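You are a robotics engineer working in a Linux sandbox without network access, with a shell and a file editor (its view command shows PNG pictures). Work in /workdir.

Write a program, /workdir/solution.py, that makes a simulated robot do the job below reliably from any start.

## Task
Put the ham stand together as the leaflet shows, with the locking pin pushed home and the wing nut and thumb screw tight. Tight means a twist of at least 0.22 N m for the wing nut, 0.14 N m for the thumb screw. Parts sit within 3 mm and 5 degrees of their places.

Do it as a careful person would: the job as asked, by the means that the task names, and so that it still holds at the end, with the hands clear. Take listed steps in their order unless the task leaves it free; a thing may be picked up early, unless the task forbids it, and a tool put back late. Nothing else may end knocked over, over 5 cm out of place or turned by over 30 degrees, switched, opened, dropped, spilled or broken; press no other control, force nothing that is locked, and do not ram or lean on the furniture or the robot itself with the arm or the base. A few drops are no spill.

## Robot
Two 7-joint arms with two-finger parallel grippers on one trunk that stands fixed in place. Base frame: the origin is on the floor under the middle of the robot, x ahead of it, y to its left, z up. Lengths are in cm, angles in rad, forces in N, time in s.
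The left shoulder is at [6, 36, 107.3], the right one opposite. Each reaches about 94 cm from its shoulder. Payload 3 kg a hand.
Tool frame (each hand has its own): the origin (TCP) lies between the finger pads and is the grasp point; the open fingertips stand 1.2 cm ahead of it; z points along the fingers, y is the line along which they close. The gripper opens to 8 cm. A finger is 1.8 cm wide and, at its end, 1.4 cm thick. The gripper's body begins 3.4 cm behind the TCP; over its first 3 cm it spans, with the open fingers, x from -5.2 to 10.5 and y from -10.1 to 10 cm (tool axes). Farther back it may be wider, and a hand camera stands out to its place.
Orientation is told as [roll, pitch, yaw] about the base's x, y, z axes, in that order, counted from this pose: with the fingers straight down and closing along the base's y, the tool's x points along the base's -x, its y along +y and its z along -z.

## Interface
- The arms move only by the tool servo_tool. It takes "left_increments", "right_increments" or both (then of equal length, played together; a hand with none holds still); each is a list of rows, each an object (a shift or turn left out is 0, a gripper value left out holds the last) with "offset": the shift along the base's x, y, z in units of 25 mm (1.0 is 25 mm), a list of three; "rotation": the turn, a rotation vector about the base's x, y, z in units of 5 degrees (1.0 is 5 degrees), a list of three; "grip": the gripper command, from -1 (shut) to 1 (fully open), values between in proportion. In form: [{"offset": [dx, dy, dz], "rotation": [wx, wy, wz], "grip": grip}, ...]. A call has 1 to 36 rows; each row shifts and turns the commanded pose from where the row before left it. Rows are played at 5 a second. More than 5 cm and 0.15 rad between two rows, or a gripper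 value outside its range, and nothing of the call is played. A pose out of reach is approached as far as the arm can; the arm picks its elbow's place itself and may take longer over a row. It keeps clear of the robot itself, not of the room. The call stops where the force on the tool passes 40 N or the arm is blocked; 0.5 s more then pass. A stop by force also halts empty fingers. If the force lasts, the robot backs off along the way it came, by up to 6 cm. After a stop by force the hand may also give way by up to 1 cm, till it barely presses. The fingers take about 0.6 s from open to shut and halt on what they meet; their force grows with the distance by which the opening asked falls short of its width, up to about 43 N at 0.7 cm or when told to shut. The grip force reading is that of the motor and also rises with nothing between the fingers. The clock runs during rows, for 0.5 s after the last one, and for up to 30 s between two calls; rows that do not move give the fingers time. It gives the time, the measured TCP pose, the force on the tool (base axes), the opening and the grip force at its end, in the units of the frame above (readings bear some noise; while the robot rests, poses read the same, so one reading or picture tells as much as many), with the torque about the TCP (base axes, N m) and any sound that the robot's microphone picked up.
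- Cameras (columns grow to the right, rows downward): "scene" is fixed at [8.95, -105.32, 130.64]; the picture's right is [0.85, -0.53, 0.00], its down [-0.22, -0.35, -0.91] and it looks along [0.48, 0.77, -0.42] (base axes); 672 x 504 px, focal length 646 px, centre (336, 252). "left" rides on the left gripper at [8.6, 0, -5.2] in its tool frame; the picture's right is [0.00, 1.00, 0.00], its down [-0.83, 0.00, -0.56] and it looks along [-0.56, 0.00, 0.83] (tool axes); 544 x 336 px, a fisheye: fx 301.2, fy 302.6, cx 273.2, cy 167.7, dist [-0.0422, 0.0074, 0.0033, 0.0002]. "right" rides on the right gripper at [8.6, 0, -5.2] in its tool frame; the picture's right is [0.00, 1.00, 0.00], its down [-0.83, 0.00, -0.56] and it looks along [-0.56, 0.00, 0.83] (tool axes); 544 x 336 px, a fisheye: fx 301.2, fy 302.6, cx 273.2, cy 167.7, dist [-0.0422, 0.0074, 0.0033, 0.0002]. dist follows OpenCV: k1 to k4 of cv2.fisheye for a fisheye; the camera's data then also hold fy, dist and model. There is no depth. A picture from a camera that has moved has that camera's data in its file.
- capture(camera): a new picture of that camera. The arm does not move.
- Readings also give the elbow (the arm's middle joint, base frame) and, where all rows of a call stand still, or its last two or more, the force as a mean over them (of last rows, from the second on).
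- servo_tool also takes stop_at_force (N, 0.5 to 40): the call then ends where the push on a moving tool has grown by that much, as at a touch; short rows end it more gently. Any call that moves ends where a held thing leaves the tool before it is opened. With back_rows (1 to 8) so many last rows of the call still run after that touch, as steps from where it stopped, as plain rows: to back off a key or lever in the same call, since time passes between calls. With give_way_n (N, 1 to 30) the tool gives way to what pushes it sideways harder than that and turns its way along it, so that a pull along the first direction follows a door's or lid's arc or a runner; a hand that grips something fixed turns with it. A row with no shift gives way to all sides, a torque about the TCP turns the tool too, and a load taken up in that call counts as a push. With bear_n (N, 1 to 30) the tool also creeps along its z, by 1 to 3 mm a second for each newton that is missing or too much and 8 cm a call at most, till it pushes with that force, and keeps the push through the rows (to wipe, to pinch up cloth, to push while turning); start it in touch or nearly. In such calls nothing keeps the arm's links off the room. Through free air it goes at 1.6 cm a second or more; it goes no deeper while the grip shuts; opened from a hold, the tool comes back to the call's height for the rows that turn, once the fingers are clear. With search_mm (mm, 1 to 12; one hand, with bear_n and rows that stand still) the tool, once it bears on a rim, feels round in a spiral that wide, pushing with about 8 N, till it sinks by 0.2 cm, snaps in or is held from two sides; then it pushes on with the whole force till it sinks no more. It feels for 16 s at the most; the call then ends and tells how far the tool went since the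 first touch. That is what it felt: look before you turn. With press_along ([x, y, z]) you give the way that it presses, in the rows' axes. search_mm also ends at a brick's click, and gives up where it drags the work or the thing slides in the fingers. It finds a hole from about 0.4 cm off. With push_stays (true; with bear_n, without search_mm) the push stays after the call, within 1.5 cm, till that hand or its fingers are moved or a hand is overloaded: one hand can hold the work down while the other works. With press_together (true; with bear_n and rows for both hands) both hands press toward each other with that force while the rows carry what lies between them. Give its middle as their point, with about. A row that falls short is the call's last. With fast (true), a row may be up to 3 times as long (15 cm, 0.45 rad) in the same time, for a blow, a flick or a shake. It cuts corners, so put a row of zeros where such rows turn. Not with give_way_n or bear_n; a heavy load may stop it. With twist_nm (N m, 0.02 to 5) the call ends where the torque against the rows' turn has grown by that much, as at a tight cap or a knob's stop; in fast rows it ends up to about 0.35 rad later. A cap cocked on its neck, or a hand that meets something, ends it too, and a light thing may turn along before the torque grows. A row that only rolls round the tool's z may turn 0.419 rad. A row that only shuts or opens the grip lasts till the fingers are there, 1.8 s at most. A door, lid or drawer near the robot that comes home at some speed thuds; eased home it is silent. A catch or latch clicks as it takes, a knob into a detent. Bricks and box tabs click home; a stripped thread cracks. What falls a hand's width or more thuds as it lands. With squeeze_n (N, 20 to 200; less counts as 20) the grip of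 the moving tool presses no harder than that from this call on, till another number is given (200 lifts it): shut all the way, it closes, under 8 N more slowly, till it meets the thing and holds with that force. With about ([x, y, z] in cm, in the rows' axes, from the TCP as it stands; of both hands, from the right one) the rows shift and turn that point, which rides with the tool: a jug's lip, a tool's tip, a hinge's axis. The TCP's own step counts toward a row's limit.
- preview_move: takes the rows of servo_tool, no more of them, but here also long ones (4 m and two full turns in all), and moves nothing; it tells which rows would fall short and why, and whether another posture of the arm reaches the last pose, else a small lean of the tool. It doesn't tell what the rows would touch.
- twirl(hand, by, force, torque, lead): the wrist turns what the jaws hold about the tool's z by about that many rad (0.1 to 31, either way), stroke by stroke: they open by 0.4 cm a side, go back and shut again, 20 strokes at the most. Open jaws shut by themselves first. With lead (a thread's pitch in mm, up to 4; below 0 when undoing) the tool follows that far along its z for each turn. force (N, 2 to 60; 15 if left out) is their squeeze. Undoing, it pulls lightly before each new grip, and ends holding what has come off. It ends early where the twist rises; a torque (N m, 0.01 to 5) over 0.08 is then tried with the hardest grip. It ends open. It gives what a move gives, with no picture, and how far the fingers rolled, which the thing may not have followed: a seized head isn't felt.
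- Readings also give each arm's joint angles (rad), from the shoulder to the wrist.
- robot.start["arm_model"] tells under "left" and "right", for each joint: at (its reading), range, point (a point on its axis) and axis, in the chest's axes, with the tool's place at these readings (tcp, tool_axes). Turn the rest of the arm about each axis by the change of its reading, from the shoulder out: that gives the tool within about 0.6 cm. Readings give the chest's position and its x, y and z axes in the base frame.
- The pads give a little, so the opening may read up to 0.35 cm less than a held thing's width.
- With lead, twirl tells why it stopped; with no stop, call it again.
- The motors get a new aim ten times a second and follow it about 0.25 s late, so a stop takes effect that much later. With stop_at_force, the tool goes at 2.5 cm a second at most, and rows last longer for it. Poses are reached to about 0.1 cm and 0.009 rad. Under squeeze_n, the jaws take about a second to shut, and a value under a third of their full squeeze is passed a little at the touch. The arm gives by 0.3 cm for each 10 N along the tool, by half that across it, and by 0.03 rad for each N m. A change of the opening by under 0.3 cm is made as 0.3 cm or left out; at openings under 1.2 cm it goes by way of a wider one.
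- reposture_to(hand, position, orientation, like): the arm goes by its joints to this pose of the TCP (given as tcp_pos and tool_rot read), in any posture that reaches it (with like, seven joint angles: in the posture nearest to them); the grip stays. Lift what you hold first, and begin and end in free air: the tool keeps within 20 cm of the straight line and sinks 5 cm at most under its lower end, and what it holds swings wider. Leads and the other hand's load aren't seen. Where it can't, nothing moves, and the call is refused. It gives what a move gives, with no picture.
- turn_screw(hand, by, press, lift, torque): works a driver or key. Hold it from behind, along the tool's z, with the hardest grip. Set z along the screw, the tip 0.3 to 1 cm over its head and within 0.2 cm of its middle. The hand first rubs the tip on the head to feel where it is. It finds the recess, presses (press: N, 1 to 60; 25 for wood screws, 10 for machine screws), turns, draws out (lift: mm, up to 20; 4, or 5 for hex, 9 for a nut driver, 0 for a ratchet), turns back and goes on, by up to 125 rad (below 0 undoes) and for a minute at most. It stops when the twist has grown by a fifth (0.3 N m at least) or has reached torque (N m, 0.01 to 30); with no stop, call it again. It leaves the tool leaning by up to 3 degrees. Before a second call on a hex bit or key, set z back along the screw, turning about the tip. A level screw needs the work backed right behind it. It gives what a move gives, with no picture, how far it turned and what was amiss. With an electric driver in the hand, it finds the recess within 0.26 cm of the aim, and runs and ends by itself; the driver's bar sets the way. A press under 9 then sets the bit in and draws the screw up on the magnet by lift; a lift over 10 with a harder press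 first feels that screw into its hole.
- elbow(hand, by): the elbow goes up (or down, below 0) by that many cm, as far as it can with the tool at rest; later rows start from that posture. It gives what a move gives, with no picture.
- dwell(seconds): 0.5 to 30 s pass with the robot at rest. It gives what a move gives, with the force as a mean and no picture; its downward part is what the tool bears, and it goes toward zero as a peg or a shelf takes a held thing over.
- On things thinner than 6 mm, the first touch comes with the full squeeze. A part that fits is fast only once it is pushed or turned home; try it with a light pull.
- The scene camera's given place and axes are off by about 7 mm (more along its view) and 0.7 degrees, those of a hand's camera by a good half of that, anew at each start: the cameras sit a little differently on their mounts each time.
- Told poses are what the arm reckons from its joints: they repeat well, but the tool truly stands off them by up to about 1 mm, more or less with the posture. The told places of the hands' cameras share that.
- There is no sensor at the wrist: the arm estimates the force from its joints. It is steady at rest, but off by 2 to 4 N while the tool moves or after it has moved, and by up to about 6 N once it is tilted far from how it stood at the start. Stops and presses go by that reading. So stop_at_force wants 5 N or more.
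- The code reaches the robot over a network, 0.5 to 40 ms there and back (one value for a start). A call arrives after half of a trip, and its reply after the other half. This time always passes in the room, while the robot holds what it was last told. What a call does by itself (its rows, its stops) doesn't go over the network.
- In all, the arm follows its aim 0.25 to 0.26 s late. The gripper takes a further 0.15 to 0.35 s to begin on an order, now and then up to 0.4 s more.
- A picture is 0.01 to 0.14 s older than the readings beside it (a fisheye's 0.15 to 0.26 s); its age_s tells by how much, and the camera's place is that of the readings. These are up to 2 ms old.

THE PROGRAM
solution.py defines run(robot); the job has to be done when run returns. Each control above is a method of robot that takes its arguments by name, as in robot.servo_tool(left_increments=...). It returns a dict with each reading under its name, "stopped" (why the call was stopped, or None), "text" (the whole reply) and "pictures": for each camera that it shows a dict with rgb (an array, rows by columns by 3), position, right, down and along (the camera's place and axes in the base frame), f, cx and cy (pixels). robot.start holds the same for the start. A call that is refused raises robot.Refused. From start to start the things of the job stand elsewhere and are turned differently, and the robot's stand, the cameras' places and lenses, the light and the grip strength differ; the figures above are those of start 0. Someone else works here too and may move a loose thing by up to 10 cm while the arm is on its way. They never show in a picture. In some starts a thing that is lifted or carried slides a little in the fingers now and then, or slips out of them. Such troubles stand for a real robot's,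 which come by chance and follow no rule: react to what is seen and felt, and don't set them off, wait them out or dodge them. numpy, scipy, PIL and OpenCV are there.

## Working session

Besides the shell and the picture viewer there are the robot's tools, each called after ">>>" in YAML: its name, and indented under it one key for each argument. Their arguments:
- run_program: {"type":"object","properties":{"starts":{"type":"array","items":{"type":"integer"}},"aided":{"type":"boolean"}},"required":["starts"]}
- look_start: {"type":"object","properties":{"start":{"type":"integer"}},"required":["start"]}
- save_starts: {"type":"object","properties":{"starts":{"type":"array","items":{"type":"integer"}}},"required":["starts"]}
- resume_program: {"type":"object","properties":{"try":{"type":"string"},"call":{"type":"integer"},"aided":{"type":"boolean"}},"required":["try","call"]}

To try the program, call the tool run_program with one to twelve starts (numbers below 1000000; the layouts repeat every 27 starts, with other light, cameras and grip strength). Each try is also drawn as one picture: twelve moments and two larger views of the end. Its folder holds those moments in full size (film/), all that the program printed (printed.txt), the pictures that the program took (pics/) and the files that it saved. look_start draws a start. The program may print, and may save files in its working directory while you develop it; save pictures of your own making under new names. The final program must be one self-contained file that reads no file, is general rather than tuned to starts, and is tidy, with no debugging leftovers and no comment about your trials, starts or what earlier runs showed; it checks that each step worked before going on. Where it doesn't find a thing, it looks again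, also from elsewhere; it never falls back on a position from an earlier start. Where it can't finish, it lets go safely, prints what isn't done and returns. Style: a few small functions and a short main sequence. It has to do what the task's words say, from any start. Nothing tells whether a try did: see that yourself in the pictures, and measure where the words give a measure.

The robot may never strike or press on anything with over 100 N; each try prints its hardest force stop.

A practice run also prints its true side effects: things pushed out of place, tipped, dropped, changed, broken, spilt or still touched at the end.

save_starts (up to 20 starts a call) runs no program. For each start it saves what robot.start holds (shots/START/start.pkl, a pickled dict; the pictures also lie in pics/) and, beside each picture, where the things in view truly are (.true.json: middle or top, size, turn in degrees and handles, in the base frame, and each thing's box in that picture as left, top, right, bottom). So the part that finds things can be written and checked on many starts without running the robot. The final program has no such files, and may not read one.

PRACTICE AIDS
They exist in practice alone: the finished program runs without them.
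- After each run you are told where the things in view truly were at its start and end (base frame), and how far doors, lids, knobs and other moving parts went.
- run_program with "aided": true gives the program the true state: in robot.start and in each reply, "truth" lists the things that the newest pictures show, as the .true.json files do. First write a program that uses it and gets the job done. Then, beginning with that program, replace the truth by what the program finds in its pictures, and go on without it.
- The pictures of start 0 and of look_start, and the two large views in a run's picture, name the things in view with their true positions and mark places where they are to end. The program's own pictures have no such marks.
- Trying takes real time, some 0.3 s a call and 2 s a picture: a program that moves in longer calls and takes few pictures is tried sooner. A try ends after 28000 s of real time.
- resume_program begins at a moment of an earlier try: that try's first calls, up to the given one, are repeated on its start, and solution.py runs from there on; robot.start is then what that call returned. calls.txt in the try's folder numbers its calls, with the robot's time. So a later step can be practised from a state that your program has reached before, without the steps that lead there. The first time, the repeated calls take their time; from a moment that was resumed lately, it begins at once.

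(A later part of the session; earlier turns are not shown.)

```bash
cd /workdir; ls; wc -l src/*.py; cat solution.py | head -30
```

```text
__pycache__
build.py
cam.py
core.py
dev.py
devv.py
dv.py
exp.py
fake.py
harness.py
lay.py
leaning.pkl
mfit.py
mfit2.py
off0.pkl
off1.pkl
p1.py
p2.py
p3.py
p4.py
p5.py
p6.py
p7.py
pics
runs
shots
smoke.py
solution.py
src
start0
sub.py
t1.py
t10.py
t11.py
t12.py
t13.py
t14.py
t15.py
t2.py
t3.py
t4.py
t5.py
t6.py
t7.py
t8.py
t9.py
tab.py
tv.py
v1.py
v2.py
v3.py
why.py
why2.py
x1.py
x2.py
x3.py
x4.py
x5.py
x6.py
x7.py
x8.py
  182 src/a_geo.py
  144 src/b_parts.py
  266 src/c_arm.py
  213 src/d_see.py
  100 src/e_plan.py
  266 src/f_bench.py
  174 src/g_steps.py
  329 src/h_job.py
 1674 total
import sys; sys.path.insert(0,'/workdir')
from dv import *
@go
def run(robot):
    s=whichstart(); b=Bench(robot); seed(b,s); b.fences(); path=base_path(b)
    base,(watcher,arm)=b.things['base'],b.arms
    lift={2:.8,29:1.2,56:0,83:.8}[s]
    if s==56: core.NEAR=-6; path=base_path(b)
    if s==83: core.NEAR=-6; path=base_path(b)
    hold=key=min((KEY@turn(Z,yaw)@DOWN for yaw in(90,-90)),key=lambda key:arm.chain.solve(path@key)[1].max())
    b.park(arm); b.travel(watcher,b.first[0]@shift(-2,-14,34)@DOWN); arm.grip(2)
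    b.travel(arm,shift(z=4)@base.pose@key); arm.move(base.pose@key,step=.3,stop_at_force=8)
    for k,piece in enumerate(np.array_split(np.array(path[1:]+path[-1:]*8),len(path)//8+2)):
        up=shift(z=lift*(k>0))
        stopped=arm.follow(between([arm.tool,*up@piece@hold],.7))
        r=robot.dwell(seconds=.5); F,M=r['right_contact_force'],r['right_wrist_torque']
        t=[t for t in robot.capture(camera='left')['truth'] if 'base' in t['name']][0]
        base.pose=shift(*t['centre'][:2],80)@turn(Z,t['yaw'])
        if np.linalg.norm((base.pose@KEY-arm.tool)[:2,3])>8: base.pose=base.pose@turn(Z,180)
        hold=flat(inv(base.pose)@arm.tool@DOWN,KEY[2,3])@DOWN
        print(k,t['centre'],t['yaw'],t['tilt'],t['foot_top_z'],np.round(F),np.round(M,1),'lag %.0f'%apart(hold,key)[1],hold[:2,3].round(1),'z%.1f'%arm.tool[2,3],'STOP' if stopped else '')
        if stopped: break
    arm.move(base.pose@key,step=.3); arm.move(shift(z=4)@arm.tool,step=.7)
```

```bash
cd /workdir; cat src/a_geo.py src/b_parts.py
```

```text
"""Puts the ham stand together as its leaflet shows.  Lengths in cm; a pose is a 4 x 4 matrix."""
import collections
import contextlib
import functools
import itertools

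import cv2
import numpy as np
from scipy.sparse.csgraph import dijkstra
from scipy.spatial import ConvexHull
from scipy.spatial.transform import Rotation

X, Y, Z = np.eye(3)


# ---------------------------------------------------------------- poses

def pose(at=(0, 0, 0), axes=None):
    out = np.eye(4)
    out[:3, 3] = at
    if axes is not None:
        out[:3, :3] = axes
    return out


def shift(x=0., y=0., z=0.):
    return pose((x, y, z))


def turn(axis, degrees):
    return pose(axes=Rotation.from_rotvec(unit(axis) * np.radians(degrees)).as_matrix())


@functools.cache
def turns(fold):
    """The turns about z after which a thing of so many folds looks alike."""
    return np.array([turn(Z, 360 * k / fold) for k in range(fold)])


def unit(v):
    return v / (np.linalg.norm(v, axis=-1, keepdims=True) + 1e-12)


def inv(p):
    return np.linalg.inv(p)


def carry(p, points):
    """Points given in the frame of a pose, or of each of many poses, in the outer frame."""
    at = p[..., :3, 3]
    return np.asarray(points) @ np.swapaxes(p[..., :3, :3], -1, -2) + (at if p.ndim == 2 else at[..., None, :])


def nudge(p, step):
    """The pose shifted by step[:3] and turned about its own origin by the rotation vector step[3:]."""
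    return pose(p[:3, 3] + step[:3], Rotation.from_rotvec(step[3:]).as_matrix() @ p[:3, :3])


def gap(a, b):
    """The step that nudges pose a into pose b."""
    return np.r_[b[:3, 3] - a[:3, 3], Rotation.from_matrix(b[:3, :3] @ a[:3, :3].T).as_rotvec()]


def apart(a, b):
    """Distance in cm and angle in degrees between two poses."""
    step = gap(a, b)
    return np.linalg.norm(step[:3]), np.degrees(np.linalg.norm(step[3:]))


def heading(p):
    return np.degrees(np.arctan2(p[1, 0], p[0, 0]))


def flat(p, height):
    """The pose made level, at a height."""
    return shift(*p[:2, 3], height) @ turn(Z, heading(p))


# ---------------------------------------------------------------- shapes

def box(x0, x1, y0, y1, z0, z1):
    return np.array(list(itertools.product((x0, x1), (y0, y1), (z0, z1))), float)


def lathe(*profile, at=np.eye(4), n=24):
    """A round body about z from (radius, height) pairs."""
    a = (np.arange(n) + .5) * 2 * np.pi / n
    return carry(at, np.vstack([np.c_[r * np.cos(a), r * np.sin(a), np.full(n, h)] for r, h in profile]))


def prism(axis, lo, hi, *outline):
    """An outline in the other two axes, drawn out along one axis."""
    return np.array([np.insert(np.array(p, float), axis, w) for p in outline for w in (lo, hi)])


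def skin(corners, step):
    """Points spread over the surface of a convex body."""
    hull = ConvexHull(corners)
    points = [hull.points[hull.vertices]]
    for triangle in hull.points[hull.simplices]:
        n = int(np.ptp(triangle, axis=0).max() / step * 2) + 1
        points.append(np.array([(i, j, n - i - j) for i in range(n + 1) for j in range(n + 1 - i)]) @ triangle / n)
    points = np.vstack(points)
    return points[np.unique(np.floor(points / step), axis=0, return_index=True)[1]]


class Convex:
    def __init__(self, points):
        self.hull = ConvexHull(points)
        self.planes = self.hull.equations[np.unique(self.hull.equations.round(4) + 0., axis=0, return_index=True)[1]]

    def depth(self, points):
        """How far points lie outside (above 0) or inside."""
        return (points @ self.planes[:, :3].T + self.planes[:, 3]).max(-1)

    def span(self, points, rays):
        """Where rays enter and leave."""
        out = points @ self.planes[:, :3].T + self.planes[:, 3]
        rate = rays @ self.planes[:, :3].T + 1e-9
        t = -out / rate
        return np.where(rate < 0, t, 0).max(1).clip(0), np.where(rate > 0, t, 1e9).min(1)

    def edges(self, step):
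        """Rows of place, direction, the normals of both faces and the length that the row stands for."""
        hull = self.hull
        for face, (corners, others) in enumerate(zip(hull.simplices, hull.neighbors)):
            for k, other in enumerate(others):
                m, n = hull.equations[[face, other], :3]
                if face < other and m @ n < .9995:
                    a, b = hull.points[np.delete(corners, k)]
                    count = max(1, round(np.linalg.norm(b - a) / step))
                    for t in (np.arange(count) + .5) / count:
                        yield np.r_[a + t * (b - a), unit(b - a), m, n, np.linalg.norm(b - a) / count]


class Solid:
    """Convex bodies less convex hollows."""

    def __init__(self, bodies, hollows=()):
        self.bodies, self.hollows = [Convex(b) for b in bodies], [Convex(h) for h in hollows]
        self.corners = np.vstack(bodies)
        self.low, self.high = self.corners.min(0), self.corners.max(0)
        self.middle = (self.low + self.high) / 2
        self.radius = np.linalg.norm(self.corners - self.middle, axis=1).max()

    def depth(self, points):
        depth = np.min([b.depth(points) for b in self.bodies], 0)
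        return np.max([depth] + [-h.depth(points) for h in self.hollows], 0)

    def hides(self, points, eye):
        rays = unit(eye - points)
        start = points + .04 * rays
        hollows = [h.span(start, rays) for h in self.hollows]
        hidden = np.zeros(len(points), bool)
        for body in self.bodies:
            enter, leave = body.span(start, rays)
            for lo, hi in hollows * 2:
                enter = np.where((lo <= enter + .01) & (hi > enter), hi, enter)
            hidden |= (leave > enter + .02) & (enter < np.linalg.norm(eye - points, axis=1))
        return hidden


class Shape(Solid):
    """A solid with the edges that a camera can see of it."""

    def __init__(self, bodies, hollows=(), step=.3):
        super().__init__(bodies, hollows)
        rows = np.array([row for c in self.bodies + self.hollows for row in c.edges(step)])
        at, way, m = rows[:, :3], rows[:, 3:6], rows[:, 6:9]
        ring = [at + .015 * (np.cos(a) * m + np.sin(a) * np.cross(way, m)) for a in np.arange(.05, 6.3, np.pi / 18)]
        filled = np.mean([self.depth(p) < 0 for p in ring], 0)
        sharp = abs(filled - .5) > .07
        keep = (filled > .02) & (filled < .98) & (sharp | ((m * rows[:, 9:12]).sum(1) > .85))
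        self.rows, self.sharp = rows[keep], sharp[keep]

    def outline(self, eye):
        """The edge rows seen from a place in the shape's own frame."""
        toward = eye - self.rows[:, :3]
        rim = ((toward * self.rows[:, 6:9]).sum(1) > 0) != ((toward * self.rows[:, 9:12]).sum(1) > 0)
        rows = self.rows[self.sharp | rim]
        return rows[~self.hides(rows[:, :3], eye)]



# ---------------------------------------------------------------- the hand

HAND = [np.vstack([box(-1.9, 1.9, -10.2, 10.2, -3.5, -3.4), box(-3.1, 3.1, -10.2, 10.2, -10, -7.5)]),
        box(-5.4, -3, -1.5, 1.5, -8.6, -4.8), box(7.3, 11, -1.5, 1.5, -8.4, -4.7),
        prism(1, -1.2, 1.2, (3, -10.3), (3, -8.3), (8, -6.3), (8, -8.3))]
FINGER = [box(-.9, .9, 0, 1.4, -.45, 1.25), prism(0, -1, 1, (.3, -.45), (1.4, -.45), (2.6, -2.2), (2.6, -3.4), (.8, -3.4))]
HAND_SKIN = np.vstack([skin(body, 1.2) for body in HAND])
FINGER_SKIN = np.vstack([skin(body, .5) for body in FINGER])


def fingers(width):
    return [turn(Z, side) @ shift(y=width / 2) for side in (0, 180)]


def hand_points(width):
    return np.vstack([HAND_SKIN] + [carry(finger, FINGER_SKIN) for finger in fingers(width)])


# ---------------------------------------------------------------- the parts

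ROUND = 12
SLACK = .8


class Kind(Shape):
    """A part that goes home along its own -z by a stroke and looks alike after one of so many folds about z.

    A pinch is where the jaws can take it: a point, the line of closing, the width there and a cost;
    a low one may also be taken so far aside, with the pads' corners.
    A rest is a turn after which it lies still on a level top; a small part may also lean in any way.
    The first so many rests are steady enough to put it down in.  A plain part shows nothing but its rim.
    """

    def __init__(self, bodies, hollows=(), fold=1, stroke=0., pinches=(), rests=((X, 0),), steady=1, step=.2, plain=False):
        super().__init__(bodies, hollows, step)
        self.fold, self.stroke, self.steady = fold, stroke, steady
        self.sharp &= not plain
        self.skin = np.vstack([skin(body, .8) for body in bodies])
        self.grasps = [grasp for pinch in pinches for grasp in self.grasps_at(*pinch)]
        self.rests = self.leans = [self.lowered(turn(*rest)) for rest in rests]
        if self.radius < 3 and len(rests) > 1:
            self.leans = [self.lowered(turn(X, tilt) @ turn(Z, spin)) for tilt in range(0, 181, 20)
                          for spin in range(0, 360 // fold if tilt % 180 else 1, 30)]

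    def grasps_at(self, at, across, width, cost, aside=0.):
        """Tool poses all round a pinch at which the hand stays clear of the rest of the part."""
        points, across = hand_points(width + SLACK), unit(np.array(across))
        places = [(aside, .95), (-aside, .95)] if aside else [(0, .4), (0, .7), (0, .95)]
        for side, angle, (x, lead) in itertools.product((1, -1), range(0, 360, 15), places):
            ahead = turn(across, angle)[:3, :3] @ unit(np.cross(across, np.cross(across, Y if across[2] > .8 else Z)))
            tool = pose(at, np.c_[np.cross(side * across, ahead), side * across, ahead]) @ shift(x, 0, -lead)
            if (self.fold % 2 or across[2] or side > 0) and self.depth(carry(tool, points)).min() > .1:
                back = max(3.5, 2.5 - carry(inv(tool), self.skin)[abs(carry(inv(tool), self.skin)[:, 0]) < 2.2, 2].min())
                yield Grasp(tool, width, back, cost + 2 * lead ** 2)

    def lowered(self, at):
        """The part so turned, on a level top, with its middle over the origin."""
        return shift(*-carry(at, self.middle)[:2], -carry(at, self.corners)[:, 2].min()) @ at

    def headings(self, rests, degrees):
        """The rests, turned in steps to every heading that looks different."""
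        poses = []
        for rest in rests:
            arc = 360 / self.fold if abs(rest[2, 2]) > .99 else 360
            count = 1 if arc == 360 / ROUND else int(np.ceil(arc / degrees))
            poses += [turn(Z, yaw) @ rest for yaw in np.arange(count) * arc / count]
        return poses


Grasp = collections.namedtuple('Grasp', 'tool width back cost skew', defaults=(0,))
RING = shift(3.05, 0, 3.72) @ turn(Y, 90)
WING = np.array([(.7, .25), (1.6, .47), (1.96, 1.38), (1.84, 2.28), (1.33, 2.28), (.7, 1.24)])


def tray(x, y, r, z):
    """A flat rectangle with rounded corners."""
    return np.vstack([lathe((r, z), at=shift(a * (x - r), b * (y - r)), n=16) for a in (1, -1) for b in (1, -1)])


BLOCK = Kind([prism(0, -3, 3, (-1.18, 0), (1.41, 0), (1.41, 1.2), (-.38, 4.53), (-1.18, 4.53)), box(-2.48, 2.48, -.69, .69, -1.55, 0)],
             stroke=1.65, pinches=[((0, -.6, 3.7), X, 6, .3), ((0, -.4, 3), X, 6, 0), ((0, -.1, 1.8), X, 6, 0), ((0, .115, .5), Y, 2.6, 1.5)],
             rests=[(X, 0), (X, 90), (X, -118.2), (Y, 90), (Y, -90)], steady=5)
SPIKE = Kind([lathe((.54, 0), (.54, 1.6)), lathe((1.19, 1.6), (1.19, 2.8), (.5, 3.1)), lathe((.5, 3.1), (.15, 4.6))],
             fold=ROUND, stroke=1.6, pinches=[((0, 0, 2.55), Y, 2.36, 0)], rests=[(X, 0), (X, 68)], step=.15)
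DISH = Kind([np.vstack([tray(5.48, 3.48, .75, 2), tray(5.35, 3.35, .65, 0)])], [np.vstack([tray(5.38, 3.38, .7, 2), tray(5.08, 3.05, .45, .12)])],
            fold=2, stroke=.3, pinches=[((0, 0, 1.3), Y, 7, 0), ((3, 0, 1.3), Y, 7, .5), ((-3, 0, 1.3), Y, 7, .5)], step=.3)
UPRIGHT = Kind([box(-2.5, 2.5, -1.5, 1.5, 0, 20), prism(1, -1.5, 1.5, (2.5, 14.07), (7.2, 18.67), (7.2, 20), (2.5, 20)),
                lathe((.31, 20), (.31, 22.13), at=shift(-.6)), lathe((.2, 20), (.2, 20.95), at=shift(2))],
               [lathe((.52, -1.5), (.52, 1.5), at=shift(z=4.2) @ turn(X, 90))], stroke=6, step=.3,
               pinches=[((x, 0, z), Y, 3, 0) for x, z in ((1, 18.8), (-1, 18.8), (4, 18.8), (-1, 15), (-1, 11))]
               + [((0, 0, z), X, 5, 0) for z in (12.5, 9.5)] + [((0, 0, z), X, 5, 1) for z in (6, 2.5)],
               rests=[(X, 0), (X, 90), (X, -90), (Y, -90)], steady=3)
UPRIGHT.grasps += [Grasp(grasp.tool @ turn(X, skew), 3.1, grasp.back, grasp.cost + 5, skew)
                   for grasp in UPRIGHT.grasps if grasp.tool[2, 2] < -.99 for skew in (-7, 7)]
PIN = Kind([lathe((.3, 0), (.435, .43), (.435, 5.47)), lathe((.8, 5.47), (.99, 6.3), (.99, 9.27), (.69, 9.7))],
           fold=ROUND, stroke=5.5, pinches=[((0, 0, 6.8), Y, 1.96, 0)], rests=[(X, 90)], plain=True)
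COLLAR = Kind([box(-4.75, 4.75, -1.5, 1.5, 0, .4), lathe((3.31, -1.1), (3.31, 1.1), at=RING, n=48), lathe((.96, 6.8), (.96, 7.9), at=shift(3.05))],
              [lathe((.455, 0), (.455, .4), at=shift(-2.95)), lathe((.35, 0), (.35, .4), at=shift(-.35)),
               lathe((3, -1.1), (3, 1.1), at=RING, n=48), lathe((.43, 6.3), (.43, 7.9), at=shift(3.05))],
              stroke=2.13, pinches=[((3.05, 0, 6.7), X, 2.2, 0), ((3.05, 3.1, 3.72), X, 2.2, .5), ((3.05, -3.1, 3.72), X, 2.2, .5)],
              rests=[(X, 0), (X, 56.4), (X, -56.4), (Y, -132), (Y, 95)])
WASHER = Kind([lathe((1.225, 0), (1.225, .4))], [lathe((.45, 0), (.45, .4))],
              fold=ROUND, stroke=1.73, pinches=[((0, 0, .1), Y, 2.45, 0), ((0, 0, .4), Y, 2.45, 4)], step=.15)
NUT = Kind([lathe((.91, 0), (.755, 1.22))] + [prism(1, -.17, .17, *WING * (side, 1)) for side in (1, -1)], [lathe((.43, 0), (.43, 1.22))],
           fold=2, stroke=1.33, rests=[(X, 118.9), (X, 0), (X, 97)], steady=3, step=.12,
           pinches=[((0, 0, 1.6), X, 3.94, 0), ((0, 0, 1.35), X, 3.94, .1), ((0, 0, 1.38), X, 3.94, .5, .5),
                    ((0, 0, 1.4), (1, .2, 0), 3.92, 2), ((0, 0, 1.4), (1, -.2, 0), 3.92, 2),
                    ((0, -.47, .84), (0, .483, .875), 1.9, 2), ((0, 0, .8), Z, 1.62, 2), ((.35, 0, 1), Z, 1.85, 4)])
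SCREW = Kind([lathe((.37, 0), (.37, 2.42)), lathe((.79, 2.42), (.79, 2.98)), lathe((1.49, 2.98), (1.49, 4.18))],
             fold=ROUND, stroke=2.4, pinches=[((0, 0, 3.55), Y, 2.9, 0), ((0, 0, 1.3), Y, .72, 5)], rests=[(X, 68.6), (X, 180), (X, 96)], steady=2, step=.15, plain=True)

BASE = Shape([box(-20, 20, -7.49, 7.49, 0, 2.8), box(-17.2, -9.8, -3.125, 3.125, 2.8, 7)],
             [box(-16.17, -10.83, -1.56, 1.56, 1, 7), box(-5.63, 5.63, -3.64, 3.64, 2.55, 2.8),
              lathe((.54, -3.125), (.54, 3.125), at=shift(-13.5, 0, 5.2) @ turn(X, 90)), lathe((.65, .8), (.65, 2.8), at=shift(12.5))]
             + [box(9.94, 15.06, y - .76, y + .76, 1.1, 2.8) for y in (-4.7, 4.7)], step=.5)
BOARD = Shape([box(-17.5, 17.5, -12.5, 12.5, 0, 1.4), box(-16.1, -8.7, 5.85, 11.15, 1.4, 3.4),
               box(13.35, 15.65, 1.85, 4.15, 1.4, 2.2), box(13.35, 15.65, -4.65, -2.35, 1.4, 2.6),
               box(9.7, 10.45, -9.85, -6.15, 1.4, 2.2), box(11.15, 11.9, -9.85, -6.15, 1.4, 2.2),
               box(3.55, 6.45, -9.95, -9.15, 1.4, 3.2), box(4.35, 5.65, -3.25, -2.35, 1.4, 3.2)],
              [box(-14.98, -9.82, 6.92, 10.08, 1.4, 3.4)]
              + [box(x - 2.53, x + 2.53, 9.15, 10.65, .5, 1.4) for x in (4.5, 12.5)], step=.5)

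# Where the board's holders keep their parts.
HOLDERS = {
    'first block': shift(12.5, 9.8, 2.1), 'second block': shift(4.5, 9.8, 2.1), 'spike': shift(14.5, 3, .6),
    'upright': shift(-12.4, 8.5, 1.35), 'pin': shift(5, -1.05, 3.2) @ turn(X, 90), 'washer': shift(10.8, -8, 2.2),
    'thumb screw': shift(14.5, -3.5, .4),
}

# Name: kind, the part that takes it, and its place in that part's frame; in the leaflet's order.
LEAFLET = {
    'first block': (BLOCK, 'base', shift(12.5, -4.7, 2.83)),
    'second block': (BLOCK, 'base', shift(12.5, 4.7, 2.83) @ turn(Z, 180)),
    'spike': (SPIKE, 'base', shift(12.5, 0, 1.2)),
    'dish': (DISH, 'base', shift(0, 0, 2.5)),
    'upright': (UPRIGHT, 'base', shift(-13.5, 0, 1)),
    'pin': (PIN, 'base', shift(-13.5, 2.33, 5.2) @ turn(X, 90)),
    'collar': (COLLAR, 'upright', shift(2.35, 0, 20)),
    'washer': (WASHER, 'upright', shift(-.6, 0, 20.4)),
    'wing nut': (NUT, 'upright', shift(-.6, 0, 20.8)),
    'thumb screw': (SCREW, 'collar', shift(3.05, 0, 5.5)),
}
```

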